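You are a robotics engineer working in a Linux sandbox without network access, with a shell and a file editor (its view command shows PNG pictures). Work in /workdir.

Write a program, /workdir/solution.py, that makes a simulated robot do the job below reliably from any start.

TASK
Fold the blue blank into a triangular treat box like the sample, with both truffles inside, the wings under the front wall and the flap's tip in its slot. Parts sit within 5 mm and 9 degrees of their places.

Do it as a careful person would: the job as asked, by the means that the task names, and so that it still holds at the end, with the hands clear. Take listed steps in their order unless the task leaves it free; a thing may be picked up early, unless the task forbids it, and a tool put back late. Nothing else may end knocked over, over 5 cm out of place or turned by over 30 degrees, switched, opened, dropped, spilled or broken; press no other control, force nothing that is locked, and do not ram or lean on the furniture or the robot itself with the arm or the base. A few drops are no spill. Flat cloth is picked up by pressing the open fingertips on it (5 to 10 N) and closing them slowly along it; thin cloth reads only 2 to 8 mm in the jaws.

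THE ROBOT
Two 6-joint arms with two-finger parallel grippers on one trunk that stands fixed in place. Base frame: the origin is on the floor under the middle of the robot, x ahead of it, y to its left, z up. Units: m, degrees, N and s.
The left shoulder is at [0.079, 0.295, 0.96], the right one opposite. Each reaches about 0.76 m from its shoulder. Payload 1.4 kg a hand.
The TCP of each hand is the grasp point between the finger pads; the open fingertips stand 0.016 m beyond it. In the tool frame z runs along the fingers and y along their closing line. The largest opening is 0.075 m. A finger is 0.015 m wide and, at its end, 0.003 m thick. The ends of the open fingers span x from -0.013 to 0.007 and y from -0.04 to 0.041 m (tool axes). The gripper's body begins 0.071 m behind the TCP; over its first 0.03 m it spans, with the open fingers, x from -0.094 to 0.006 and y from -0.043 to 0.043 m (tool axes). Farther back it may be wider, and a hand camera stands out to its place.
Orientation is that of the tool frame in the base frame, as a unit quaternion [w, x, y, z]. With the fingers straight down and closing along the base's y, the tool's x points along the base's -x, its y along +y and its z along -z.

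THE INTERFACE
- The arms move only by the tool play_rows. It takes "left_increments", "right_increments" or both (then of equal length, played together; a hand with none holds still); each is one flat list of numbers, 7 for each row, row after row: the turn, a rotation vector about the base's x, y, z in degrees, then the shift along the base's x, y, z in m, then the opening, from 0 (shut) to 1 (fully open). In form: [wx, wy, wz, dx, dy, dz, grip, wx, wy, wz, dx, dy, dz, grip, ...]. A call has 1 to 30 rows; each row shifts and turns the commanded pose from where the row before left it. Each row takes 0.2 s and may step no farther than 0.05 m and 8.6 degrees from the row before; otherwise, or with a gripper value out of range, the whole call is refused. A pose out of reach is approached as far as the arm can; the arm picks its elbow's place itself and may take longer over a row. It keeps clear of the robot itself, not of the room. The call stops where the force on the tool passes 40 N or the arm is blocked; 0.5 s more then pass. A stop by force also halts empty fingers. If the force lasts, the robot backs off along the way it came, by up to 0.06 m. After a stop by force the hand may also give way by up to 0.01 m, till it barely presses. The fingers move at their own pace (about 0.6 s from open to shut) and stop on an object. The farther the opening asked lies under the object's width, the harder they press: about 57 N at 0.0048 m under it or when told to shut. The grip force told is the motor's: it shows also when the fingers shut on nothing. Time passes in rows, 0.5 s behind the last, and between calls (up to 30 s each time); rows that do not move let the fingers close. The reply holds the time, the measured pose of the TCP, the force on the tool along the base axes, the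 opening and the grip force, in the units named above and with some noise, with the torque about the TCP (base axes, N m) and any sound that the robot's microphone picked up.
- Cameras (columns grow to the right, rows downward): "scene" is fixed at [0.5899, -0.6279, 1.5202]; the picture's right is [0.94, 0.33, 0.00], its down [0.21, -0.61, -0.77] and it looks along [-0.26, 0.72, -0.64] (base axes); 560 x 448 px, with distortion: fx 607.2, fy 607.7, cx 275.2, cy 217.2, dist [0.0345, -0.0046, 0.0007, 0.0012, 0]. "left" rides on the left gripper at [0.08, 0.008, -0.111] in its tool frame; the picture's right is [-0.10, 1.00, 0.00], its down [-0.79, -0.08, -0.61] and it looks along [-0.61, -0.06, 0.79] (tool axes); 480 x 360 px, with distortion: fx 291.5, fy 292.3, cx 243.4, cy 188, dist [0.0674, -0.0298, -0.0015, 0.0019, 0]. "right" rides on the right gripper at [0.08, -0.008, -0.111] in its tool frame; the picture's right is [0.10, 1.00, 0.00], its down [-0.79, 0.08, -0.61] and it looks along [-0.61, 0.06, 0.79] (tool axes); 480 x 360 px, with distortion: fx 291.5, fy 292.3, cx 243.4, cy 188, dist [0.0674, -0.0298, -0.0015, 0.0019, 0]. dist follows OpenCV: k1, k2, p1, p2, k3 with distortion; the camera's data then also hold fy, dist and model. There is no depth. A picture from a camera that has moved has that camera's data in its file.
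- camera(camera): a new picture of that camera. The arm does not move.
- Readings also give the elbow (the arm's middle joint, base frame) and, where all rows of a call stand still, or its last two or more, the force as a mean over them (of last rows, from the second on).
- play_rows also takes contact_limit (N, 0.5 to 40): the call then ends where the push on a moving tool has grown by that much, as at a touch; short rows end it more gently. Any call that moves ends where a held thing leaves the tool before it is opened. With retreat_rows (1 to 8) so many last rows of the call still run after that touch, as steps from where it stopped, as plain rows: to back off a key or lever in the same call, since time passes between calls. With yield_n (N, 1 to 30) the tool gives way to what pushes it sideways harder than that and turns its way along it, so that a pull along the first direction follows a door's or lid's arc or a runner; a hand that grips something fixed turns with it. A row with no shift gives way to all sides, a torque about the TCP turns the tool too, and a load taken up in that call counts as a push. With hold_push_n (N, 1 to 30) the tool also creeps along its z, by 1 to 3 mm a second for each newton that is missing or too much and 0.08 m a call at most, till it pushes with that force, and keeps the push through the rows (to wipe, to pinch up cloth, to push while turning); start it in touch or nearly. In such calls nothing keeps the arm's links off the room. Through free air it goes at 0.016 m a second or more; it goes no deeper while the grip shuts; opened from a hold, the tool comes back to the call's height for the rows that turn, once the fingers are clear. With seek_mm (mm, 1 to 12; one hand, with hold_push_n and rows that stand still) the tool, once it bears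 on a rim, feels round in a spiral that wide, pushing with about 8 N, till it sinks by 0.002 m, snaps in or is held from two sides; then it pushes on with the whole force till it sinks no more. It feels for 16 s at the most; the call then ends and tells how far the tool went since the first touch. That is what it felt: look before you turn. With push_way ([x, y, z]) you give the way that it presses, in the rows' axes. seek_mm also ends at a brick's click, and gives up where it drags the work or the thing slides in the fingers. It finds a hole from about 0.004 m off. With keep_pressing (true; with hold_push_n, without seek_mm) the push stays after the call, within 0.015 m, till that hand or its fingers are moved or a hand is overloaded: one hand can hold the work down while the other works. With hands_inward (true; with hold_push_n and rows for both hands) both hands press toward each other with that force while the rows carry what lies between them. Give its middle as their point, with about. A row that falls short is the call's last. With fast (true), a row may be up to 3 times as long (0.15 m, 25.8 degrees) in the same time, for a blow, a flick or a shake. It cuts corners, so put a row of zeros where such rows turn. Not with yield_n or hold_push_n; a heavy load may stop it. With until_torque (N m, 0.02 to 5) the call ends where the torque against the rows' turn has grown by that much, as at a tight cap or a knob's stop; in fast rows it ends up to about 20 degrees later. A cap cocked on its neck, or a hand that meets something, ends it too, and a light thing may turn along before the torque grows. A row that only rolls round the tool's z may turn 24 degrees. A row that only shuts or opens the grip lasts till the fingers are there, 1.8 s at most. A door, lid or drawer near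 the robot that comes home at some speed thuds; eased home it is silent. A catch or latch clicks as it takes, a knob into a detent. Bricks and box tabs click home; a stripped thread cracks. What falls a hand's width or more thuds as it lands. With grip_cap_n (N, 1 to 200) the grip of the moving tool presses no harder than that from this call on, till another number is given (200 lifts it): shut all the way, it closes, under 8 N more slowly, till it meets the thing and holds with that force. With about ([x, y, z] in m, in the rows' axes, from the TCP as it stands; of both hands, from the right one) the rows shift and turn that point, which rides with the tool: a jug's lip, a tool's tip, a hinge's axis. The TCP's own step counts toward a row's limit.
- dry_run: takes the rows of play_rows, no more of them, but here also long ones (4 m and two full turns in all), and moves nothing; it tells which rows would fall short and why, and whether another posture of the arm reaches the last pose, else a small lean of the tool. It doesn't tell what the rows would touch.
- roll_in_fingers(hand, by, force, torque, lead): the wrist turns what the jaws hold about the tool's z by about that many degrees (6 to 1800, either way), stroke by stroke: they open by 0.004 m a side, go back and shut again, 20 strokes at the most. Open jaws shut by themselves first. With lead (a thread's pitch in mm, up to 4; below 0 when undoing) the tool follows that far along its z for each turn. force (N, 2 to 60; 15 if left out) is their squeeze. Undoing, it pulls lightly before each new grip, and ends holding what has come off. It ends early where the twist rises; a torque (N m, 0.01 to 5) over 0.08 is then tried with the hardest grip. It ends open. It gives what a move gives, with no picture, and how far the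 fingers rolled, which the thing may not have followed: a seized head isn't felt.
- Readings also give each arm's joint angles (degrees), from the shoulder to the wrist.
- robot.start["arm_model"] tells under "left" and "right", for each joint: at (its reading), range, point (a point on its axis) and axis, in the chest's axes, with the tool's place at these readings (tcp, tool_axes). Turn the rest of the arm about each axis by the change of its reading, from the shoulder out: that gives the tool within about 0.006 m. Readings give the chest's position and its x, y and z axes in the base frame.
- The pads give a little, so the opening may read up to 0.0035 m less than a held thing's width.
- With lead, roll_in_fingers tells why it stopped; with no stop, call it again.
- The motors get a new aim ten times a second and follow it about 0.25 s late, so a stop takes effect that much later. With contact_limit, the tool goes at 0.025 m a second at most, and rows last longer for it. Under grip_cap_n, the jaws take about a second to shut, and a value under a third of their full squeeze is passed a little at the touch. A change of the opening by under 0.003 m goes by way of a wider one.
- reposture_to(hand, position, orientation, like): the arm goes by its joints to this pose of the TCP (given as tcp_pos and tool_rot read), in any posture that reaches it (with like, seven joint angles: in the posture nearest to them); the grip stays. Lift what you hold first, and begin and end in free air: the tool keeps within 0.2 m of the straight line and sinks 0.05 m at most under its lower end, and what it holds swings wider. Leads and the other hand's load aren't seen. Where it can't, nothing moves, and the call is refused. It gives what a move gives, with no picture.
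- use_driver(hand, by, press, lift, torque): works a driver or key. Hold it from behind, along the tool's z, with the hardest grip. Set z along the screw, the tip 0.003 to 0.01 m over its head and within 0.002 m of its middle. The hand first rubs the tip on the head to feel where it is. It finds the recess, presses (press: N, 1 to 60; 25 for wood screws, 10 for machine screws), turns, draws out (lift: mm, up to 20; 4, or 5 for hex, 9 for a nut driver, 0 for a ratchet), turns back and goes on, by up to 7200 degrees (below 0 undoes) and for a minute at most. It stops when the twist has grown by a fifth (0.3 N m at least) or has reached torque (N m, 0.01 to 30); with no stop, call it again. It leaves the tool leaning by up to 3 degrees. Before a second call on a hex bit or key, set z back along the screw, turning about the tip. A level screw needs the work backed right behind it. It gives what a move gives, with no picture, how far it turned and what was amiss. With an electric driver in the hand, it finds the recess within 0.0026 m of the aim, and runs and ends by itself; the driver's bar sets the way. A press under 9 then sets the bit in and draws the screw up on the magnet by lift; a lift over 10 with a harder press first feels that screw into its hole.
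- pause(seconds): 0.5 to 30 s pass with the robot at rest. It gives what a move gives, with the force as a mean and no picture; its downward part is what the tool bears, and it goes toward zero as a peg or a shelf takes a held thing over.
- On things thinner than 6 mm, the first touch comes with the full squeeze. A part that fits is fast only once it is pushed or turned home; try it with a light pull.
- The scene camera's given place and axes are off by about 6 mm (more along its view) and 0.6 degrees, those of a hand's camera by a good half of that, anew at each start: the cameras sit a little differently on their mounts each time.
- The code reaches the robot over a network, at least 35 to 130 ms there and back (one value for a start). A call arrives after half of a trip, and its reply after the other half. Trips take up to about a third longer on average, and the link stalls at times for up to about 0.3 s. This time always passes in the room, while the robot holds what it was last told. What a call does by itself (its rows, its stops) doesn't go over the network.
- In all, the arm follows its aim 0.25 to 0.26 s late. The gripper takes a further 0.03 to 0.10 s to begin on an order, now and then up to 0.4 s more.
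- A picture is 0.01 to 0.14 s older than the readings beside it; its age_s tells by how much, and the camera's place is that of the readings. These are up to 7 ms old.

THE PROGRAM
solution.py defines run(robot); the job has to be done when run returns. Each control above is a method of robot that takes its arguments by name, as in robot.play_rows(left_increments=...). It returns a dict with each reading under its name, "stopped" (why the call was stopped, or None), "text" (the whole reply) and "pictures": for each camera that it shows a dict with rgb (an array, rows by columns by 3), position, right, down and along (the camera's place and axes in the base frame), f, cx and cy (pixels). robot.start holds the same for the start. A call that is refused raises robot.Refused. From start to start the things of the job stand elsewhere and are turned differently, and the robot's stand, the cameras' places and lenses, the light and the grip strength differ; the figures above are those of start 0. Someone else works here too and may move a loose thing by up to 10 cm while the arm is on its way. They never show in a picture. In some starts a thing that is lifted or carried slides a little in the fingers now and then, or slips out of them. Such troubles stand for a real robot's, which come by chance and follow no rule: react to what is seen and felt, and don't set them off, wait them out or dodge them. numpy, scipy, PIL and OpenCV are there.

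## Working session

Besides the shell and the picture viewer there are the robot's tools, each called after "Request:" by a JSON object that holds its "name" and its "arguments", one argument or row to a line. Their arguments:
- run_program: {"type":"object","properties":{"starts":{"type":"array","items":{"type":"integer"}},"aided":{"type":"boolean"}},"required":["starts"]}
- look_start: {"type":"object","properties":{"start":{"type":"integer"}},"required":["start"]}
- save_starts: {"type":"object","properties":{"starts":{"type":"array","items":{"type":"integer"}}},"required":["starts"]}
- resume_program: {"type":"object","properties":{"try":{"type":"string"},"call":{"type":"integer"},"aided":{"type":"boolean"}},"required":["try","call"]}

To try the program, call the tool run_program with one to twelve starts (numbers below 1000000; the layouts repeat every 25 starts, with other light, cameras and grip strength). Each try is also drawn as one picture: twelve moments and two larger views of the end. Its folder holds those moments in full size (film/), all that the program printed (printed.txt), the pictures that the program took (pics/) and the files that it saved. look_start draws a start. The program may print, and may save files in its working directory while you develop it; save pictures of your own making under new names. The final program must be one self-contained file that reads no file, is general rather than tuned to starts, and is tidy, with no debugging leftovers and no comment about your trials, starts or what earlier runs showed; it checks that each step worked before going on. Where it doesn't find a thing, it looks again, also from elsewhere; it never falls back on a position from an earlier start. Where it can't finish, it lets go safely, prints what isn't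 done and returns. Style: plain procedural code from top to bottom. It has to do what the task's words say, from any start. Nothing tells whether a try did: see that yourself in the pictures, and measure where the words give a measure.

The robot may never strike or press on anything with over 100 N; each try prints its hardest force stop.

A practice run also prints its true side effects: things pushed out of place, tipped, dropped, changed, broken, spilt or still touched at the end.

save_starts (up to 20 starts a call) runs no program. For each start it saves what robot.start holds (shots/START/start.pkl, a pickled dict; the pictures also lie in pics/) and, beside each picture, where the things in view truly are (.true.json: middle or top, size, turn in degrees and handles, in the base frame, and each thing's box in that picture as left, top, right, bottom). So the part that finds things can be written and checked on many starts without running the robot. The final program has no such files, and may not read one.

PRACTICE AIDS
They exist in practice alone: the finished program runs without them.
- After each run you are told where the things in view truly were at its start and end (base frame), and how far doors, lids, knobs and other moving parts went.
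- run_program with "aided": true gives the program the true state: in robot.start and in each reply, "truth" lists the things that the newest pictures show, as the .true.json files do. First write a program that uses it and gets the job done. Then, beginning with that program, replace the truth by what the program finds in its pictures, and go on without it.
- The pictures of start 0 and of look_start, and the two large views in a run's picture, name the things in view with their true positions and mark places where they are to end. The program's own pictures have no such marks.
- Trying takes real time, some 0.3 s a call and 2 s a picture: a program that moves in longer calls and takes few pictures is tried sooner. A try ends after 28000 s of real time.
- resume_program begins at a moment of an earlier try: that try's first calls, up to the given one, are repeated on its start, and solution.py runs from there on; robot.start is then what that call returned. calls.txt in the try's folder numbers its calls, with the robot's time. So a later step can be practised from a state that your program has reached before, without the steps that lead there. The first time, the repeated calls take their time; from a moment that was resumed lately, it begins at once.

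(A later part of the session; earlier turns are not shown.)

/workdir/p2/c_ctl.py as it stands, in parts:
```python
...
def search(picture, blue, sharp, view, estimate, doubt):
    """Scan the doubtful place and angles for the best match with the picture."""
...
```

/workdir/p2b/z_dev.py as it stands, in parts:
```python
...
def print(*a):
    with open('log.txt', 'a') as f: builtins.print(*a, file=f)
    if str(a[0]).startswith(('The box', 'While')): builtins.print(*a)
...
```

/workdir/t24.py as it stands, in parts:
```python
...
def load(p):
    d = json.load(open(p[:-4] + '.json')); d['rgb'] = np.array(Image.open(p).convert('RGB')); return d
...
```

Request:
{"name": "run_program", "arguments": {
  "starts": [228,229,230,231,232,233,234,235,236,237],
  "aided": false
}}

```text
start 228: the program ran to its end; ended at 837 s after 480 calls; force stops 0; side effects: none; picture: runs/115_start228/film.png
truly, at the start (base frame, m): blue box blank middle [0.49, 0.089, 0.751], turned 5.0 degrees; gold truffle middle [0.424, -0.15, 0.764], turned -84.0 degrees; gold truffle middle [0.43, -0.208, 0.764], turned -84.0 degrees; truffle dish middle [0.427, -0.179, 0.754], turned -84.0 degrees; finished sample box middle [0.481, 0.365, 0.782], turned -120.0 degrees; blue box blank left wing middle [0.411, 0.055, 0.751], turned to 0.0 degrees (shut 90.0, open 0.0); blue box blank front middle [0.496, 0.02, 0.751], turned to 0.0 degrees (shut 120.0, open 0.0); blue box blank left end middle [0.421, 0.083, 0.751], turned to 0.0 degrees (shut 90.0, open 0.0); blue box blank tip middle [0.476, 0.244, 0.751], turned to 0.0 degrees (shut 90.0, open 0.0); blue box blank flap middle [0.479, 0.213, 0.751], turned to 0.0 degrees (shut 120.0, open 0.0); blue box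 blank right wing middle [0.575, 0.07, 0.751], turned to 0.0 degrees (shut 90.0, open 0.0); blue box blank right end middle [0.559, 0.095, 0.751], turned to 0.0 degrees (shut 90.0, open 0.0); long blue card offcut middle [0.611, 0.371, 0.75], its own corners [[0.585, 0.423, 0.75], [0.61, 0.332, 0.75], [0.636, 0.356, 0.75], [0.636, 0.356, 0.75]], 100% lying open; blue box blank back middle [0.484, 0.16, 0.751], turned to 0.0 degrees (shut 120.0, open 0.0)
truly, at the end (base frame, m): blue box blank middle [0.469, 0.097, 0.751], turned -26.0 degrees; finished sample box middle [0.481, 0.365, 0.782], turned -120.0 degrees; ruler middle [0.42, -0.58, 0.751], turned -10.0 degrees; truffle dish middle [0.427, -0.179, 0.754], turned -84.0 degrees; long blue card offcut middle [0.611, 0.371, 0.75], its own corners [[0.585, 0.423, 0.75], [0.61, 0.332, 0.75], [0.636, 0.356, 0.75], [0.636, 0.356, 0.75]], 100% lying open; blue box blank left end middle [0.426, 0.119, 0.77], turned to 93.7 degrees (shut 90.0, open 0.0); blue box blank back middle [0.476, 0.112, 0.782], turned to 120.5 degrees (shut 120.0, open 0.0); blue box blank flap middle [0.465, 0.088, 0.798], turned to 120.8 degrees (shut 120.0, open 0.0); blue box blank front middle [0.461, 0.081, 0.78], turned to 120.4 degrees (shut 120.0, open 0.0); kitchen scale tare button middle [0.604, -0.615, 0.769], slid to -0.0 (shut 0.0, open 0.002); blue box blank right end middle [0.513, 0.075, 0.77], turned to 92.4 degrees (shut 90.0, open 0.0); kitchen scale middle [0.69, -0.56, 0.759], turned -90.0 degrees
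truly, parts that move: blue box blank left wing turns from 90 (shut) to 0 (open) degrees: 0 at the start, -8.8 to 155 on the way, 88 at the end; blue box blank front turns from 120 (shut) to 0 (open) degrees: 0 at the start, 0 to 120.4 on the way, 120.4 at the end; blue box blank left end turns from 90 (shut) to 0 (open) degrees: 0 at the start, 0 to 167.2 on the way, 93.7 at the end; blue box blank tip turns from 90 (shut) to 0 (open) degrees: 0 at the start, 0 to 172 on the way, 100.5 at the end; blue box blank flap turns from 120 (shut) to 0 (open) degrees: 0 at the start, -3.8 to 120.8 on the way, 120.8 at the end; blue box blank right wing turns from 90 (shut) to 0 (open) degrees: 0 at the start, -2.7 to 155.5 on the way, 88.6 at the end; blue box blank right end turns from 90 (shut) to 0 (open) degrees: 0 at the start, 0 to 166.1 on the way, 92.4 at the end; blue box blank back turns from 120 (shut) to 0 (open) degrees: 0 at the start, 0 to 120.6 on the way, 120.5 at the end
The box is shut with both truffles inside.

start 229: the program ran to its end; ended at 903 s after 497 calls; force stops 0; side effects: none; picture: runs/115_start229/film.png
truly, at the start (base frame, m): blue box blank middle [0.534, 0.086, 0.751], turned 8.0 degrees; gold truffle middle [0.479, -0.157, 0.764], turned 42.0 degrees; gold truffle middle [0.48, -0.214, 0.764], turned -42.0 degrees; ruler middle [0.47, -0.58, 0.751], turned -10.0 degrees; finished sample box middle [0.583, 0.406, 0.782], turned -86.0 degrees; blue box blank tip middle [0.512, 0.24, 0.751], turned to 0.0 degrees (shut 90.0, open 0.0); blue box blank flap middle [0.516, 0.209, 0.751], turned to 0.0 degrees (shut 120.0, open 0.0); blue box blank back middle [0.524, 0.157, 0.751], turned to 0.0 degrees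 (shut 120.0, open 0.0); long blue card offcut middle [0.661, 0.371, 0.75], its own corners [[0.635, 0.423, 0.75], [0.66, 0.332, 0.75], [0.686, 0.356, 0.75], [0.686, 0.356, 0.75]], 100% lying open
truly, at the end (base frame, m): blue box blank middle [0.476, 0.092, 0.751], turned -27.0 degrees; ruler middle [0.47, -0.58, 0.751], turned -10.0 degrees; finished sample box middle [0.583, 0.406, 0.782], turned -86.0 degrees; truffle dish middle [0.468, -0.172, 0.754], turned -85.0 degrees; blue box blank left end middle [0.433, 0.114, 0.77], turned to 93.1 degrees (shut 90.0, open 0.0); blue box blank back middle [0.484, 0.106, 0.782], turned to 120.5 degrees (shut 120.0, open 0.0); blue box blank flap middle [0.472, 0.083, 0.798], turned to 120.8 degrees (shut 120.0, open 0.0); long blue card offcut middle [0.661, 0.371, 0.75], its own corners [[0.635, 0.423, 0.75], [0.66, 0.332, 0.75], [0.686, 0.356, 0.75], [0.686, 0.356, 0.75]], 100% lying open; blue card snippet middle [0.686, -0.366, 0.75], turned -125.0 degrees; blue box blank front middle [0.468, 0.076, 0.78], turned to 120.4 degrees (shut 120.0, open 0.0); kitchen scale tare button middle [0.654, -0.615, 0.769], slid to -0.0 (shut 0.0, open 0.002); blue box blank right end middle [0.521, 0.07, 0.77], turned to 91.2 degrees (shut 90.0, open 0.0)
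truly, parts that move: blue box blank tip turns from 90 (shut) to 0 (open) degrees: 0 at the start, 0 to 172 on the way, 97.1 at the end; blue box blank flap turns from 120 (shut) to 0 (open) degrees: 0 at the start, -3.1 to 120.8 on the way, 120.8 at the end; blue box blank back turns from 120 (shut) to 0 (open) degrees: 0 at the start, -0.1 to 120.5 on the way, 120.5 at the end; strip of glue dots on the roll turns from 45 (shut) to -60 (open) degrees: -0 at the start, -0 to -0 on the way, -0 at the end; blue box blank front turns from 120 (shut) to 0 (open) degrees: 0 at the start, 0 to 120.4 on the way, 120.4 at the end; kitchen scale tare button slides from 0 (shut) to 2 (open) mm: -0 at the start, -0 to -0 on the way, -0 at the end; blue box blank left wing turns from 90 (shut) to 0 (open) degrees: 0 at the start, -9 to 154.7 on the way, 88.1 at the end; blue box blank left end turns from 90 (shut) to 0 (open) degrees: 0 at the start, 0 to 167.4 on the way, 93.1 at the end
The box is shut with both truffles inside.

start 230: the program ran to its end; ended at 1002 s after 582 calls; force stops 0; side effects: none; picture: runs/115_start230/film.png
truly, at the start (base frame, m): blue box blank middle [0.482, 0.144, 0.751], turned 26.0 degrees; gold truffle middle [0.488, -0.099, 0.764], turned -72.0 degrees; gold truffle middle [0.505, -0.145, 0.764], turned 37.0 degrees; ruler middle [0.47, -0.53, 0.751], turned -10.0 degrees; finished sample box middle [0.533, 0.46, 0.782], turned -71.0 degrees; blue box blank flap middle [0.427, 0.255, 0.751], turned to 0.0 degrees (shut 120.0, open 0.0); blue box blank back middle [0.451, 0.208, 0.751], turned to 0.0 degrees (shut 120.0, open 0.0); blue box blank left end middle [0.42, 0.114, 0.751], turned to 0.0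 degrees (shut 90.0, open 0.0)
truly, at the end (base frame, m): finished sample box middle [0.533, 0.46, 0.782], turned -71.0 degrees; ruler middle [0.47, -0.53, 0.751], turned -10.0 degrees; blue box blank left end middle [0.422, 0.165, 0.77], turned to 90.7 degrees (shut 90.0, open 0.0); blue box blank back middle [0.475, 0.163, 0.782], turned to 120.5 degrees (shut 120.0, open 0.0); blue box blank flap middle [0.466, 0.138, 0.798], turned to 120.8 degrees (shut 120.0, open 0.0); blue box blank front middle [0.463, 0.131, 0.78], turned to 120.4 degrees (shut 120.0, open 0.0); blue box blank right end middle [0.516, 0.131, 0.77], turned to 90.4 degrees (shut 90.0, open 0.0); long blue card offcut middle [0.661, 0.421, 0.75], its own corners [[0.635, 0.473, 0.75], [0.66, 0.382, 0.75], [0.686, 0.406, 0.75], [0.686, 0.406, 0.75]], 100% lying open; truffle dish middle [0.497, -0.127, 0.754], turned -72.0 degrees; kitchen scale tare button middle [0.654, -0.565, 0.769], slid to -0.0 (shut 0.0, open 0.002); floral paper triangle middle [0.758, 0.391, 0.75], its own corners [[0.721, 0.405, 0.75], [0.759, 0.351, 0.75], [0.759, 0.351, 0.75], [0.795, 0.417, 0.75]], 100% lying open
truly, parts that move: blue box blank flap turns from 120 (shut) to 0 (open) degrees: 0 at the start, 0 to 120.8 on the way, 120.8 at the end; blue box blank back turns from 120 (shut) to 0 (open) degrees: 0 at the start, 0 to 120.5 on the way, 120.5 at the end; blue box blank left end turns from 90 (shut) to 0 (open) degrees: 0 at the start, 0 to 166.5 on the way, 90.7 at the end; strip of glue dots on the roll turns from 45 (shut) to -60 (open) degrees: -0 at the start, -0 to -0 on the way, -0 at the end; kitchen scale tare button slides from 0 (shut) to 2 (open) mm: -0 at the start, -0 to -0 on the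 way, -0 at the end; blue box blank left wing turns from 90 (shut) to 0 (open) degrees: 0 at the start, -4.8 to 148.8 on the way, 89.4 at the end; blue box blank right end turns from 90 (shut) to 0 (open) degrees: 0 at the start, 0 to 166.3 on the way, 90.4 at the end; blue box blank right wing turns from 90 (shut) to 0 (open) degrees: 0 at the start, -3.8 to 151.7 on the way, 89.6 at the end
putting the truffles in: the arm was stopped in row 5 (right hand): the held thing left the tool; the commanded pose is now the measured one
The box is shut with both truffles inside.

start 231: the program ran to its end; ended at 979 s after 540 calls; force stops 1, the hardest at 40 N; side effects: none; picture: runs/115_start231/film.png
truly, at the start (base frame, m): blue box blank middle [0.539, 0.097, 0.751], turned -16.0 degrees; gold truffle middle [0.489, -0.094, 0.764], turned -87.0 degrees; gold truffle middle [0.492, -0.152, 0.764], turned -87.0 degrees; ruler middle [0.47, -0.53, 0.751], turned -10.0 degrees; finished sample box middle [0.562, 0.461, 0.782], turned -88.0 degrees; blue box blank tip middle [0.58, 0.247, 0.751], turned to 0.0 degrees (shut 90.0, open 0.0); blue box blank flap middle [0.572, 0.217, 0.751], turned to 0.0 degrees (shut 120.0, open 0.0)
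truly, at the end (base frame, m): blue box blank middle [0.511, 0.096, 0.751], turned -30.0 degrees; ruler middle [0.47, -0.53, 0.751], turned -10.0 degrees; finished sample box middle [0.562, 0.461, 0.782], turned -88.0 degrees; blue box blank left end middle [0.468, 0.121, 0.77], turned to 91.8 degrees (shut 90.0, open 0.0); long blue card offcut middle [0.661, 0.421, 0.75], its own corners [[0.635, 0.473, 0.75], [0.66, 0.383, 0.75], [0.686, 0.406, 0.75], [0.686, 0.406, 0.75]], 100% lying open; blue box blank back middle [0.519, 0.111, 0.782], turned to 120.5 degrees (shut 120.0, open 0.0); blue box blank flap middle [0.506, 0.087, 0.798], turned to 120.1 degrees (shut 120.0, open 0.0); blue box blank front middle [0.502, 0.08, 0.78], turned to 119.4 degrees (shut 120.0, open 0.0); kitchen scale tare button middle [0.654, -0.565, 0.769], slid to -0.0 (shut 0.0, open 0.002); truffle dish middle [0.473, -0.1, 0.754], turned -89.0 degrees; blue box blank right end middle [0.554, 0.072, 0.77], turned to 90.6 degrees (shut 90.0, open 0.0); floral paper triangle middle [0.758, 0.391, 0.75], its own corners [[0.721, 0.405, 0.75], [0.759, 0.351, 0.75], [0.759, 0.351, 0.75], [0.795, 0.417, 0.75]], 100% lying open; kitchen scale middle [0.74, -0.51, 0.759], turned -90.0 degrees
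truly, parts that move: blue box blank tip turns from 90 (shut) to 0 (open) degrees: 0 at the start, 0 to 172 on the way, 101 at the end; blue box blank flap turns from 120 (shut) to 0 (open) degrees: 0 at the start, -4.7 to 120.1 on the way, 120.1 at the end; strip of glue dots on the roll turns from 45 (shut) to -60 (open) degrees: -0 at the start, -0 to -0 on the way, -0 at the end; blue box blank front turns from 120 (shut) to 0 (open) degrees: 0 at the start, 0 to 120.4 on the way, 119.4 at the end; kitchen scale tare button slides from 0 (shut) to 2 (open) mm: -0 at the start, -0 to -0 on the way, -0 at the end; blue box blank back turns from 120 (shut) to 0 (open) degrees: 0 at the start, 0 to 120.5 on the way, 120.5 at the end; blue box blank left end turns from 90 (shut) to 0 (open) degrees: 0 at the start, 0 to 165.9 on the way, 91.8 at the end; blue box blank left wing turns from 90 (shut) to 0 (open) degrees: 0 at the start, -1.6 to 145.2 on the way, 87.7 at the end
folding the ends: the arm was stopped in row 24 (left hand): the force on the tool passed its limit at 40 N (the readings are from after the stop); the commanded pose is now the measured one
folding the ends: the arm was stopped in row 6 (left hand): the held thing left the tool; the commanded pose is now the measured one
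The box is shut with both truffles inside.

start 232: the program ran to its end; ended at 828 s after 458 calls; force stops 0; side effects: none; picture: runs/115_start232/film.png
truly, at the start (base frame, m): blue box blank middle [0.49, 0.087, 0.751], turned 3.0 degrees; gold truffle middle [0.416, -0.135, 0.764], turned 67.0 degrees; gold truffle middle [0.408, -0.181, 0.764], turned -84.0 degrees; truffle dish middle [0.405, -0.152, 0.754], turned -84.0 degrees; blue box blank left end middle [0.421, 0.084, 0.751], turned to 0.0 degrees (shut 90.0, open 0.0); blue box blank left wing middle [0.409, 0.057, 0.751], turned to 0.0 degrees (shut 90.0, open 0.0); blue box blank back middle [0.487, 0.158, 0.751], turned to 0.0 degrees (shut 120.0, open 0.0); blue box blank flap middle [0.485, 0.211, 0.751], turned to 0.0 degrees (shut 120.0, open 0.0); blue box blank tip middle [0.483, 0.243, 0.751], turned to 0.0 degrees (shut 90.0, open 0.0); blue box blank front middle [0.494, 0.018, 0.751], turned to 0.0 degrees (shut 120.0, open 0.0); blue box blank right end middle [0.56, 0.091, 0.751], turned to 0.0 degrees (shut 90.0, open 0.0); blue box blank right wing middle [0.574, 0.065, 0.751], turned to 0.0 degrees (shut 90.0, open 0.0); finished sample box middle [0.511, 0.417, 0.782], turned -90.0 degrees; base of the mint box middle [0.673, 0.093, 0.774], turned to -0.0 degrees (shut 0.0, open 19.0); right side of the mint box middle [0.677, 0.058, 0.766], turned to 0.0 degrees (shut 0.0, open 19.0); front of the mint box middle [0.696, 0.071, 0.78], turned to -0.0 degrees (shut 0.0, open 19.0)
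truly, at the end (base frame, m): blue box blank middle [0.464, 0.094, 0.751], turned -31.0 degrees; finished sample box middle [0.511, 0.417, 0.782], turned -90.0 degrees; ruler middle [0.42, -0.58, 0.751], turned -10.0 degrees; truffle dish middle [0.405, -0.152, 0.754], turned -84.0 degrees; long blue card offcut middle [0.611, 0.371, 0.75], its own corners [[0.585, 0.423, 0.75], [0.61, 0.332, 0.75], [0.636, 0.356, 0.75], [0.636, 0.356, 0.75]], 100% lying open; blue box blank left end middle [0.422, 0.119, 0.77], turned to 92.4 degrees (shut 90.0, open 0.0); blue box blank back middle [0.473, 0.108, 0.782], turned to 120.5 degrees (shut 120.0, open 0.0); blue box blank flap middle [0.459, 0.085, 0.798], turned to 118.4 degrees (shut 120.0, open 0.0); kitchen scale tare button middle [0.604, -0.615, 0.769], slid to -0.0 (shut 0.0, open 0.002); blue box blank front middle [0.455, 0.078, 0.78], turned to 119.3 degrees (shut 120.0, open 0.0); blue box blank right end middle [0.507, 0.069, 0.77], turned to 91.1 degrees (shut 90.0, open 0.0); kitchen scale middle [0.69, -0.56, 0.759], turned -90.0 degrees; floral paper triangle middle [0.708, 0.341, 0.75], its own corners [[0.671, 0.355, 0.75], [0.709, 0.301, 0.75], [0.709, 0.301, 0.75], [0.745, 0.367, 0.75]], 100% lying open
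truly, parts that move: blue box blank left end turns from 90 (shut) to 0 (open) degrees: 0 at the start, 0 to 167.3 on the way, 92.4 at the end; blue box blank left wing turns from 90 (shut) to 0 (open) degrees: 0 at the start, -8.3 to 153.4 on the way, 87.4 at the end; blue box blank back turns from 120 (shut) to 0 (open) degrees: 0 at the start, 0 to 120.6 on the way, 120.5 at the end; blue box blank flap turns from 120 (shut) to 0 (open) degrees: 0 at the start, -1.5 to 118.4 on the way, 118.4 at the end; blue box blank tip turns from 90 (shut) to 0 (open) degrees: 0 at the start, 0 to 172 on the way, 96.3 at the end; blue box blank front turns from 120 (shut) to 0 (open) degrees: 0 at the start, 0 to 120.4 on the way, 119.3 at the end; blue box blank right end turns from 90 (shut) to 0 (open) degrees: 0 at the start, 0 to 166.5 on the way, 91.1 at the end; blue box blank right wing turns from 90 (shut) to 0 (open) degrees: 0 at the start, -5 to 153.9 on the way, 88 at the end
The box is shut with both truffles inside.

start 233: the program ran to its end; ended at 1048 s after 613 calls; force stops 0; side effects: none; picture: runs/115_start233/film.png
truly, at the start (base frame, m): blue box blank middle [0.545, 0.135, 0.751], turned 24.0 degrees; gold truffle middle [0.463, -0.103, 0.764], turned -109.0 degrees; gold truffle middle [0.444, -0.158, 0.764], turned -109.0 degrees; finished sample box middle [0.493, 0.429, 0.782], turned -57.0 degrees; ruler middle [0.47, -0.53, 0.751], turned -10.0 degrees; blue box blank tip middle [0.483, 0.278, 0.751], turned to 0.0 degrees (shut 90.0, open 0.0); blue box blank flap middle [0.495, 0.249, 0.751], turned to 0.0 degrees (shut 120.0, open 0.0); blue box blank back middle [0.517, 0.2, 0.751], turned to 0.0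 degrees (shut 120.0, open 0.0); truffle dish middle [0.454, -0.13, 0.754], turned -109.0 degrees; kitchen scale tare button middle [0.654, -0.565, 0.769], slid to -0.0 (shut 0.0, open 0.002); long blue card offcut middle [0.661, 0.421, 0.75], its own corners [[0.635, 0.473, 0.75], [0.66, 0.382, 0.75], [0.686, 0.406, 0.75], [0.686, 0.406, 0.75]], 100% lying open
truly, at the end (base frame, m): blue box blank middle [0.507, 0.155, 0.751], turned -26.0 degrees; ruler middle [0.47, -0.53, 0.751], turned -10.0 degrees; blue box blank left end middle [0.463, 0.176, 0.77], turned to 94.1 degrees (shut 90.0, open 0.0); blue box blank back middle [0.514, 0.17, 0.782], turned to 120.5 degrees (shut 120.0, open 0.0); blue box blank flap middle [0.503, 0.146, 0.798], turned to 120.7 degrees (shut 120.0, open 0.0); blue box blank front middle [0.499, 0.139, 0.78], turned to 120.3 degrees (shut 120.0, open 0.0); truffle dish middle [0.454, -0.13, 0.754], turned -109.0 degrees; kitchen scale tare button middle [0.654, -0.565, 0.769], slid to -0.0 (shut 0.0, open 0.002); floral paper triangle middle [0.758, 0.391, 0.75], its own corners [[0.721, 0.405, 0.75], [0.759, 0.351, 0.75], [0.759, 0.351, 0.75], [0.795, 0.417, 0.75]], 100% lying open
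truly, parts that move: blue box blank tip turns from 90 (shut) to 0 (open) degrees: 0 at the start, 0 to 172 on the way, 98.7 at the end; blue box blank flap turns from 120 (shut) to 0 (open) degrees: 0 at the start, 0 to 120.7 on the way, 120.7 at the end; blue box blank back turns from 120 (shut) to 0 (open) degrees: 0 at the start, 0 to 120.6 on the way, 120.5 at the end; kitchen scale tare button slides from 0 (shut) to 2 (open) mm: -0 at the start, -0 to -0 on the way, -0 at the end; strip of glue dots on the roll turns from 45 (shut) to -60 (open) degrees: -0 at the start, -0 to -0 on the way, -0 at the end; blue box blank left wing turns from 90 (shut) to 0 (open) degrees: 0 at the start, -2.1 to 154.8 on the way, 87.3 at the end; blue box blank left end turns from 90 (shut) to 0 (open) degrees: 0 at the start, 0 to 165.8 on the way, 94.1 at the end; blue box blank right end turns from 90 (shut) to 0 (open) degrees: 0 at the start, 0 to 166.3 on the way, 91.4 at the end
folding the ends: the fingers did not get around the left end
The box is shut with both truffles inside.

start 234: the program ran to its end; ended at 1176 s after 585 calls; force stops 0; side effects: none; picture: runs/115_start234/film.png
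truly, at the start (base frame, m): blue box blank middle [0.522, 0.007, 0.751], turned 32.0 degrees; gold truffle middle [0.514, -0.209, 0.764], turned -79.0 degrees; gold truffle middle [0.53, -0.276, 0.764], turned -43.0 degrees; finished sample box middle [0.545, 0.324, 0.782], turned -102.0 degrees; blue box blank tip middle [0.44, 0.139, 0.751], turned to 0.0 degrees (shut 90.0, open 0.0); blue box blank flap middle [0.457, 0.113, 0.751], turned to 0.0 degrees (shut 120.0, open 0.0); ruler middle [0.52, -0.63, 0.751], turned -10.0 degrees
truly, at the end (base frame, m): blue box blank middle [0.578, 0.117, 0.78], turned -55.0 degrees; gold truffle middle [0.532, 0.096, 0.762], turned 3.0 degrees; gold truffle middle [0.554, 0.081, 0.761], turned 164.0 degrees; finished sample box middle [0.545, 0.324, 0.782], turned -102.0 degrees; truffle dish middle [0.519, -0.238, 0.754], turned -79.0 degrees; ruler middle [0.52, -0.63, 0.751], turned -10.0 degrees; blue box blank left end middle [0.537, 0.148, 0.791], turned to 91.8 degrees (shut 90.0, open 0.0); blue box blank left wing middle [0.528, 0.129, 0.78], turned to 80.0 degrees (shut 90.0, open 0.0); blue box blank tip middle [0.532, 0.084, 0.895], turned to 97.4 degrees (shut 90.0, open 0.0); blue box blank flap middle [0.548, 0.096, 0.878], turned to 1.5 degrees (shut 120.0, open 0.0); blue box blank back middle [0.576, 0.115, 0.837], turned to 73.4 degrees (shut 120.0, open 0.0); blue box blank front middle [0.534, 0.086, 0.751], turned to 55.4 degrees (shut 120.0, open 0.0); blue box blank right wing middle [0.573, 0.065, 0.78], turned to 82.1 degrees (shut 90.0, open 0.0)
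truly, parts that move: blue box blank tip turns from 90 (shut) to 0 (open) degrees: 0 at the start, 0 to 172 on the way, 97.4 at the end; blue box blank flap turns from 120 (shut) to 0 (open) degrees: 0 at the start, -3.2 to 6.2 on the way, 1.5 at the end; blue box blank left wing turns from 90 (shut) to 0 (open) degrees: 0 at the start, -9.2 to 154.8 on the way, 80 at the end; blue box blank left end turns from 90 (shut) to 0 (open) degrees: 0 at the start, 0 to 167.4 on the way, 91.8 at the end; blue box blank front turns from 120 (shut) to 0 (open) degrees: 0 at the start, 0 to 102.4 on the way, 55.4 at the end; strip of glue dots on the roll turns from 45 (shut) to -60 (open) degrees: -0 at the start, -0 to -0 on the way, -0 at the end; blue box blank right wing turns from 90 (shut) to 0 (open) degrees: 0 at the start, -4.3 to 155.7 on the way, 82.1 at the end; blue box blank right end turns from 90 (shut) to 0 (open) degrees: 0 at the start, 0 to 166.3 on the way, 89.8 at the end
folding the ends: the arm was stopped in row 8 (left hand): the arm was blocked (hand on something outside); the commanded pose is now the measured one
raising the front: the blank's next place is out of reach
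shutting the box: the blank is not to be seen
The box is not finished; 2 of 2 truffles are inside. Stopped while shutting the box: the blank is not to be seen.

start 235: the program ran to its end; ended at 801 s after 435 calls; force stops 0; side effects: none; picture: runs/115_start235/film.png
truly, at the start (base frame, m): blue box blank middle [0.473, 0.157, 0.751], turned 18.0 degrees; gold truffle middle [0.514, -0.052, 0.764], turned -90.0 degrees; gold truffle middle [0.505, -0.096, 0.764], turned 93.0 degrees; blue box blank left end middle [0.407, 0.136, 0.751], turned to 0.0 degrees (shut 90.0, open 0.0); blue box blank flap middle [0.434, 0.275, 0.751], turned to 0.0 degrees (shut 120.0, open 0.0); blue box blank back middle [0.451, 0.225, 0.751], turned to 0.0 degrees (shut 120.0, open 0.0); blue box blank left wing middle [0.403, 0.106, 0.751], turned to 0.0 degrees (shut 90.0, open 0.0); blue box blank tip middle [0.424, 0.305, 0.751], turned to 0.0 degrees (shut 90.0, open 0.0); ruler middle [0.47, -0.48, 0.751], turned -10.0 degrees; blue box blank front middle [0.495, 0.091, 0.751], turned to 0.0 degrees (shut 120.0, open 0.0); blue box blank right end middle [0.539, 0.179, 0.751], turned to 0.0 degrees (shut 90.0, open 0.0); blue box blank right wing middle [0.559, 0.158, 0.751], turned to 0.0 degrees (shut 90.0, open 0.0); truffle dish middle [0.513, -0.081, 0.754], turned -90.0 degrees; finished sample box middle [0.57, 0.494, 0.782], turned -118.0 degrees; kitchen scale tare button middle [0.654, -0.515, 0.769], slid to -0.0 (shut 0.0, open 0.002)
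truly, at the end (base frame, m): blue box blank middle [0.451, 0.166, 0.751], turned -26.0 degrees; ruler middle [0.47, -0.48, 0.751], turned -10.0 degrees; blue box blank left end middle [0.407, 0.188, 0.77], turned to 93.3 degrees (shut 90.0, open 0.0); finished sample box middle [0.57, 0.494, 0.782], turned -118.0 degrees; blue box blank back middle [0.458, 0.181, 0.782], turned to 120.4 degrees (shut 120.0, open 0.0); blue box blank flap middle [0.447, 0.157, 0.798], turned to 120.8 degrees (shut 120.0, open 0.0); blue box blank front middle [0.443, 0.15, 0.78], turned to 120.4 degrees (shut 120.0, open 0.0); blue box blank right end middle [0.496, 0.145, 0.77], turned to 91.9 degrees (shut 90.0, open 0.0); kitchen scale tare button middle [0.654, -0.515, 0.769], slid to -0.0 (shut 0.0, open 0.002); truffle dish middle [0.513, -0.081, 0.754], turned -90.0 degrees; kitchen scale middle [0.74, -0.46, 0.759], turned -90.0 degrees
truly, parts that move: blue box blank left end turns from 90 (shut) to 0 (open) degrees: 0 at the start, 0 to 166.5 on the way, 93.3 at the end; blue box blank flap turns from 120 (shut) to 0 (open) degrees: 0 at the start, -6.1 to 120.8 on the way, 120.8 at the end; blue box blank back turns from 120 (shut) to 0 (open) degrees: 0 at the start, 0 to 120.6 on the way, 120.4 at the end; blue box blank left wing turns from 90 (shut) to 0 (open) degrees: 0 at the start, -5.4 to 154.9 on the way, 88.1 at the end; blue box blank tip turns from 90 (shut) to 0 (open) degrees: 0 at the start, 0 to 172 on the way, 98 at the end; blue box blank front turns from 120 (shut) to 0 (open) degrees: 0 at the start, 0 to 120.4 on the way, 120.4 at the end; blue box blank right end turns from 90 (shut) to 0 (open) degrees: 0 at the start, 0 to 167.3 on the way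, 91.9 at the end; blue box blank right wing turns from 90 (shut) to 0 (open) degrees: 0 at the start, -8 to 153.5 on the way, 88.9 at the end
folding the ends: the arm was stopped in row 7 (left hand): the held thing left the tool; the commanded pose is now the measured one
The box is shut with both truffles inside.

start 236: the program ran to its end; ended at 821 s after 450 calls; force stops 0; side effects: none; picture: runs/115_start236/film.png
truly, at the start (base frame, m): blue box blank middle [0.51, 0.149, 0.751], turned 18.0 degrees; gold truffle middle [0.486, -0.022, 0.764], turned -22.0 degrees; gold truffle middle [0.437, -0.085, 0.764], turned -115.0 degrees; blue box blank left end middle [0.444, 0.128, 0.751], turned to 0.0 degrees (shut 90.0, open 0.0); blue box blank flap middle [0.472, 0.267, 0.751], turned to 0.0 degrees (shut 120.0, open 0.0); blue box blank back middle [0.488, 0.217, 0.751], turned to 0.0 degrees (shut 120.0, open 0.0); blue box blank tip middle [0.462, 0.297, 0.751], turned to 0.0 degrees (shut 90.0, open 0.0); blue box blank left wing middle [0.439, 0.099, 0.751], turned to 0.0 degrees (shut 90.0, open 0.0); truffle dish middle [0.449, -0.059, 0.754], turned -115.0 degrees; blue box blank front middle [0.531, 0.083, 0.751], turned to 0.0 degrees (shut 120.0, open 0.0); blue box blank right end middle [0.576, 0.17, 0.751], turned to 0.0 degrees (shut 90.0, open 0.0); blue box blank right wing middle [0.596, 0.149, 0.751], turned to 0.0 degrees (shut 90.0, open 0.0); finished sample box middle [0.523, 0.482, 0.782], turned -105.0 degrees; base of the mint box middle [0.723, 0.193, 0.774], turned to -0.0 degrees (shut 0.0, open 19.0); front of the mint box middle [0.746, 0.171, 0.78], turned to -0.0 degrees (shut 0.0,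 open 19.0); blue card snippet middle [0.655, -0.245, 0.75], turned 40.0 degrees
truly, at the end (base frame, m): blue box blank middle [0.482, 0.156, 0.751], turned -19.0 degrees; ruler middle [0.47, -0.48, 0.751], turned -10.0 degrees; finished sample box middle [0.523, 0.482, 0.782], turned -105.0 degrees; blue box blank left end middle [0.435, 0.172, 0.77], turned to 92.2 degrees (shut 90.0, open 0.0); blue box blank back middle [0.487, 0.172, 0.782], turned to 120.5 degrees (shut 120.0, open 0.0); blue box blank flap middle [0.479, 0.147, 0.798], turned to 120.5 degrees (shut 120.0, open 0.0); blue box blank front middle [0.476, 0.139, 0.78], turned to 120.1 degrees (shut 120.0, open 0.0); blue box blank right end middle [0.529, 0.141, 0.77], turned to 92.6 degrees (shut 90.0, open 0.0); kitchen scale tare button middle [0.654, -0.515, 0.769], slid to -0.0 (shut 0.0, open 0.002); blue card snippet middle [0.655, -0.245, 0.75], turned 40.0 degrees; truffle dish middle [0.449, -0.058, 0.754], turned -114.0 degrees; kitchen scale middle [0.74, -0.46, 0.759], turned -90.0 degrees
truly, parts that move: blue box blank left end turns from 90 (shut) to 0 (open) degrees: 0 at the start, 0 to 166.4 on the way, 92.2 at the end; blue box blank flap turns from 120 (shut) to 0 (open) degrees: 0 at the start, -5.8 to 120.5 on the way, 120.5 at the end; blue box blank back turns from 120 (shut) to 0 (open) degrees: 0 at the start, 0 to 120.6 on the way, 120.5 at the end; blue box blank tip turns from 90 (shut) to 0 (open) degrees: 0 at the start, 0 to 172 on the way, 97 at the end; blue box blank left wing turns from 90 (shut) to 0 (open) degrees: 0 at the start, -4 to 156.1 on the way, 87.9 at the end; blue box blank front turns from 120 (shut) to 0 (open) degrees: 0 at the start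, 0 to 120.4 on the way, 120.1 at the end; blue box blank right end turns from 90 (shut) to 0 (open) degrees: 0 at the start, 0 to 167.2 on the way, 92.6 at the end; blue box blank right wing turns from 90 (shut) to 0 (open) degrees: 0 at the start, -7.4 to 155.5 on the way, 87.7 at the end
putting the truffles in: the truffle is not in the fingers
The box is shut with both truffles inside.

start 237: the program ran to its end; ended at 1198 s after 654 calls; force stops 0; side effects: none; picture: runs/115_start237/film.png
truly, at the start (base frame, m): blue box blank middle [0.557, 0.214, 0.751], turned 14.0 degrees; gold truffle middle [0.557, -0.045, 0.764], turned -100.0 degrees; gold truffle middle [0.53, -0.094, 0.764], turned -56.0 degrees; ruler middle [0.52, -0.48, 0.751], turned -10.0 degrees; blue box blank tip middle [0.52, 0.365, 0.751], turned to 0.0 degrees (shut 90.0, open 0.0); blue box blank flap middle [0.528, 0.335, 0.751], turned to 0.0 degrees (shut 120.0, open 0.0); finished sample box middle [0.6, 0.492, 0.782], turned -80.0 degrees; blue box blank back middle [0.54, 0.283, 0.751], turned to 0.0 degrees (shut 120.0, open 0.0)
truly, at the end (base frame, m): blue box blank middle [0.478, 0.192, 0.751], turned -26.0 degrees; ruler middle [0.52, -0.48, 0.751], turned -10.0 degrees; blue box blank left end middle [0.433, 0.214, 0.77], turned to 91.7 degrees (shut 90.0, open 0.0); blue box blank back middle [0.485, 0.207, 0.782], turned to 120.5 degrees (shut 120.0, open 0.0); blue box blank flap middle [0.473, 0.183, 0.798], turned to 120.7 degrees (shut 120.0, open 0.0); blue box blank front middle [0.47, 0.176, 0.78], turned to 120.2 degrees (shut 120.0, open 0.0); finished sample box middle [0.6, 0.492, 0.782], turned -80.0 degrees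; blue box blank right end middle [0.522, 0.17, 0.77], turned to 91.9 degrees (shut 90.0, open 0.0); truffle dish middle [0.547, -0.074, 0.754], turned -100.0 degrees; long blue card offcut middle [0.711, 0.471, 0.75], its own corners [[0.685, 0.523, 0.75], [0.71, 0.432, 0.75], [0.736, 0.456, 0.75], [0.736, 0.456, 0.75]], 100% lying open
truly, parts that move: blue box blank tip turns from 90 (shut) to 0 (open) degrees: 0 at the start, 0 to 172 on the way, 90 at the end; blue box blank flap turns from 120 (shut) to 0 (open) degrees: 0 at the start, -1 to 120.7 on the way, 120.7 at the end; blue box blank back turns from 120 (shut) to 0 (open) degrees: 0 at the start, 0 to 120.6 on the way, 120.5 at the end; strip of glue dots on the roll turns from 45 (shut) to -60 (open) degrees: -0 at the start, -0 to -0 on the way, -0 at the end; blue box blank left end turns from 90 (shut) to 0 (open) degrees: 0 at the start, 0 to 166.4 on the way, 91.7 at the end; blue box blank left wing turns from 90 (shut) to 0 (open) degrees: 0 at the start, -4 to 151.4 on the way, 88.5 at the end; blue box blank right end turns from 90 (shut) to 0 (open) degrees: 0 at the start, 0 to 165.7 on the way, 91.9 at the end; blue box blank front turns from 120 (shut) to 0 (open) degrees: 0 at the start, 0 to 120.4 on the way, 120.2 at the end
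folding the ends: the arm was stopped in row 6 (left hand): the held thing left the tool; the commanded pose is now the measured one
folding the left wing: the fingers missed the left wing
raising the back: the fingers did not get around the right end
The box is shut with both truffles inside.
```

```bash
cd /workdir; for r in runs/09[89]_* runs/10[0-5]_*; do [ -f $r/log.txt ] && python3 - $r <<'EOF'
import sys,re,glob,gzip,pickle
run=sys.argv[1]; log=open(run+'/log.txt').read()
m=re.search(r'CHECKPOINT tip (\d+)',log)
if m:
    a,b=pickle.load(open(run+'/ck_tip.pkl','rb'))
    part=log.split('CHECKPOINT raised')[-1].split('CHECKPOINT tip')
    print(run[5:].replace('start',''),'set',round(float(a.get('tip as set',-1)),1),'true',b['truth']['tip']['now'],'seq',re.findall(r' tip=(\d+)',part[0]),'later',re.findall(r' tip=(\d+)',part[1]), 'back est/true %.1f %.1f flap %.1f %.1f'%(a['estimate'][16],b['truth']['back']['now'],a['estimate'][17],b['truth']['flap']['now']))
EOF
done
awk '$4=="camera"{printf "%s ", $1}' runs/115_start234/calls.txt | tail -c 200
```

```text
098_138 set -1.0 true 91.0 seq ['19', '127', '66', '172', '98', '92'] later ['96'] back est/true 20.9 20.4 flap 0.3 -0.2
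098_139 set -1.0 true 88.6 seq ['18', '112', '60', '172', '98', '100', '88'] later ['103', '98'] back est/true 21.1 20.5 flap 0.8 0.4
098_140 set -1.0 true 94.3 seq ['12', '110', '52', '172', '99', '94', '100', '94'] later ['137', '98'] back est/true 17.4 17.2 flap 18.2 17.2
098_141 set -1.0 true 93.1 seq ['18', '112', '60', '172', '93'] later ['106', '93'] back est/true 20.9 19.8 flap -0.7 -0.0
098_142 set -1.0 true 91.8 seq ['17', '128', '68', '172', '95', '98', '92'] later ['97', '95', '92', '80', '69'] back est/true 19.5 19.0 flap 1.0 0.1
098_143 set -1.0 true 98.3 seq ['19', '126', '67', '172', '98'] later [] back est/true 20.0 19.4 flap -0.6 -0.1
098_144 set -1.0 true 92.6 seq ['18', '114', '61', '172', '99', '92'] later ['104', '98'] back est/true 19.6 19.3 flap -0.2 -0.2
098_145 set -1.0 true 90.1 seq ['16', '115', '61', '172', '98', '91', '90'] later ['98'] back est/true 20.3 20.4 flap 0.9 -0.2
098_146 set -1.0 true 92.8 seq ['19', '128', '68', '172', '93'] later ['100', '93'] back est/true 20.7 20.3 flap -0.1 0.0
098_147 set -1.0 true 92.9 seq ['17', '112', '59', '172', '93'] later ['98', '93'] back est/true 20.7 20.0 flap 0.0 0.2
103_148 set -1.0 true 91.5 seq ['17', '121', '63', '172', '92'] later ['102', '92'] back est/true 21.8 21.0 flap -0.1 0.0
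103_149 set -1.0 true 90.3 seq ['23', '115', '61', '172', '98', '100', '91'] later ['95'] back est/true 19.1 18.1 flap -0.3 -0.1
103_150 set -1.0 true 88.0 seq ['20', '123', '65', '172', '95', '98', '88'] later ['98', '95'] back est/true 20.9 21.0 flap 0.9 0.0
103_151 set -1.0 true 91.1 seq ['20', '125', '66', '172', '97', '91'] later ['96', '133', '96'] back est/true 19.7 18.7 flap -0.8 -0.2
103_152 set -1.0 true 90.1 seq ['17', '137', '72', '172', '93', '96', '90'] later [] back est/true 20.1 19.3 flap 0.3 0.0
103_153 set -1.0 true 89.0 seq ['17', '113', '60', '172', '97', '89'] later ['101', '97'] back est/true 21.4 20.7 flap 0.2 -0.1
103_154 set -1.0 true 84.8 seq ['18', '120', '64', '95', '85'] later ['88', '85', '77', '73'] back est/true 21.5 20.5 flap -0.2 0.0
103_155 set -1.0 true 88.3 seq ['19', '131', '70', '172', '98', '88'] later ['90'] back est/true 19.8 19.2 flap 0.5 -0.1
103_156 set -1.0 true 92.7 seq ['15', '118', '63', '172', '93'] later ['132', '93'] back est/true 18.6 18.5 flap 13.7 14.3
103_157 set -1.0 true 89.4 seq ['1', '18', '122', '65', '168', '89'] later ['96', '90'] back est/true 20.7 19.9 flap 0.1 0.0
354 356 367 368 370 376 388 389 391 393 404 406 409 411 421 423 425 436 438 441 443 445 447 453 461 464 466 472 478 488 490 492 498 505 512 522 525 528 532 535 563 565 567 569 571 575 577 579 581 583 
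```

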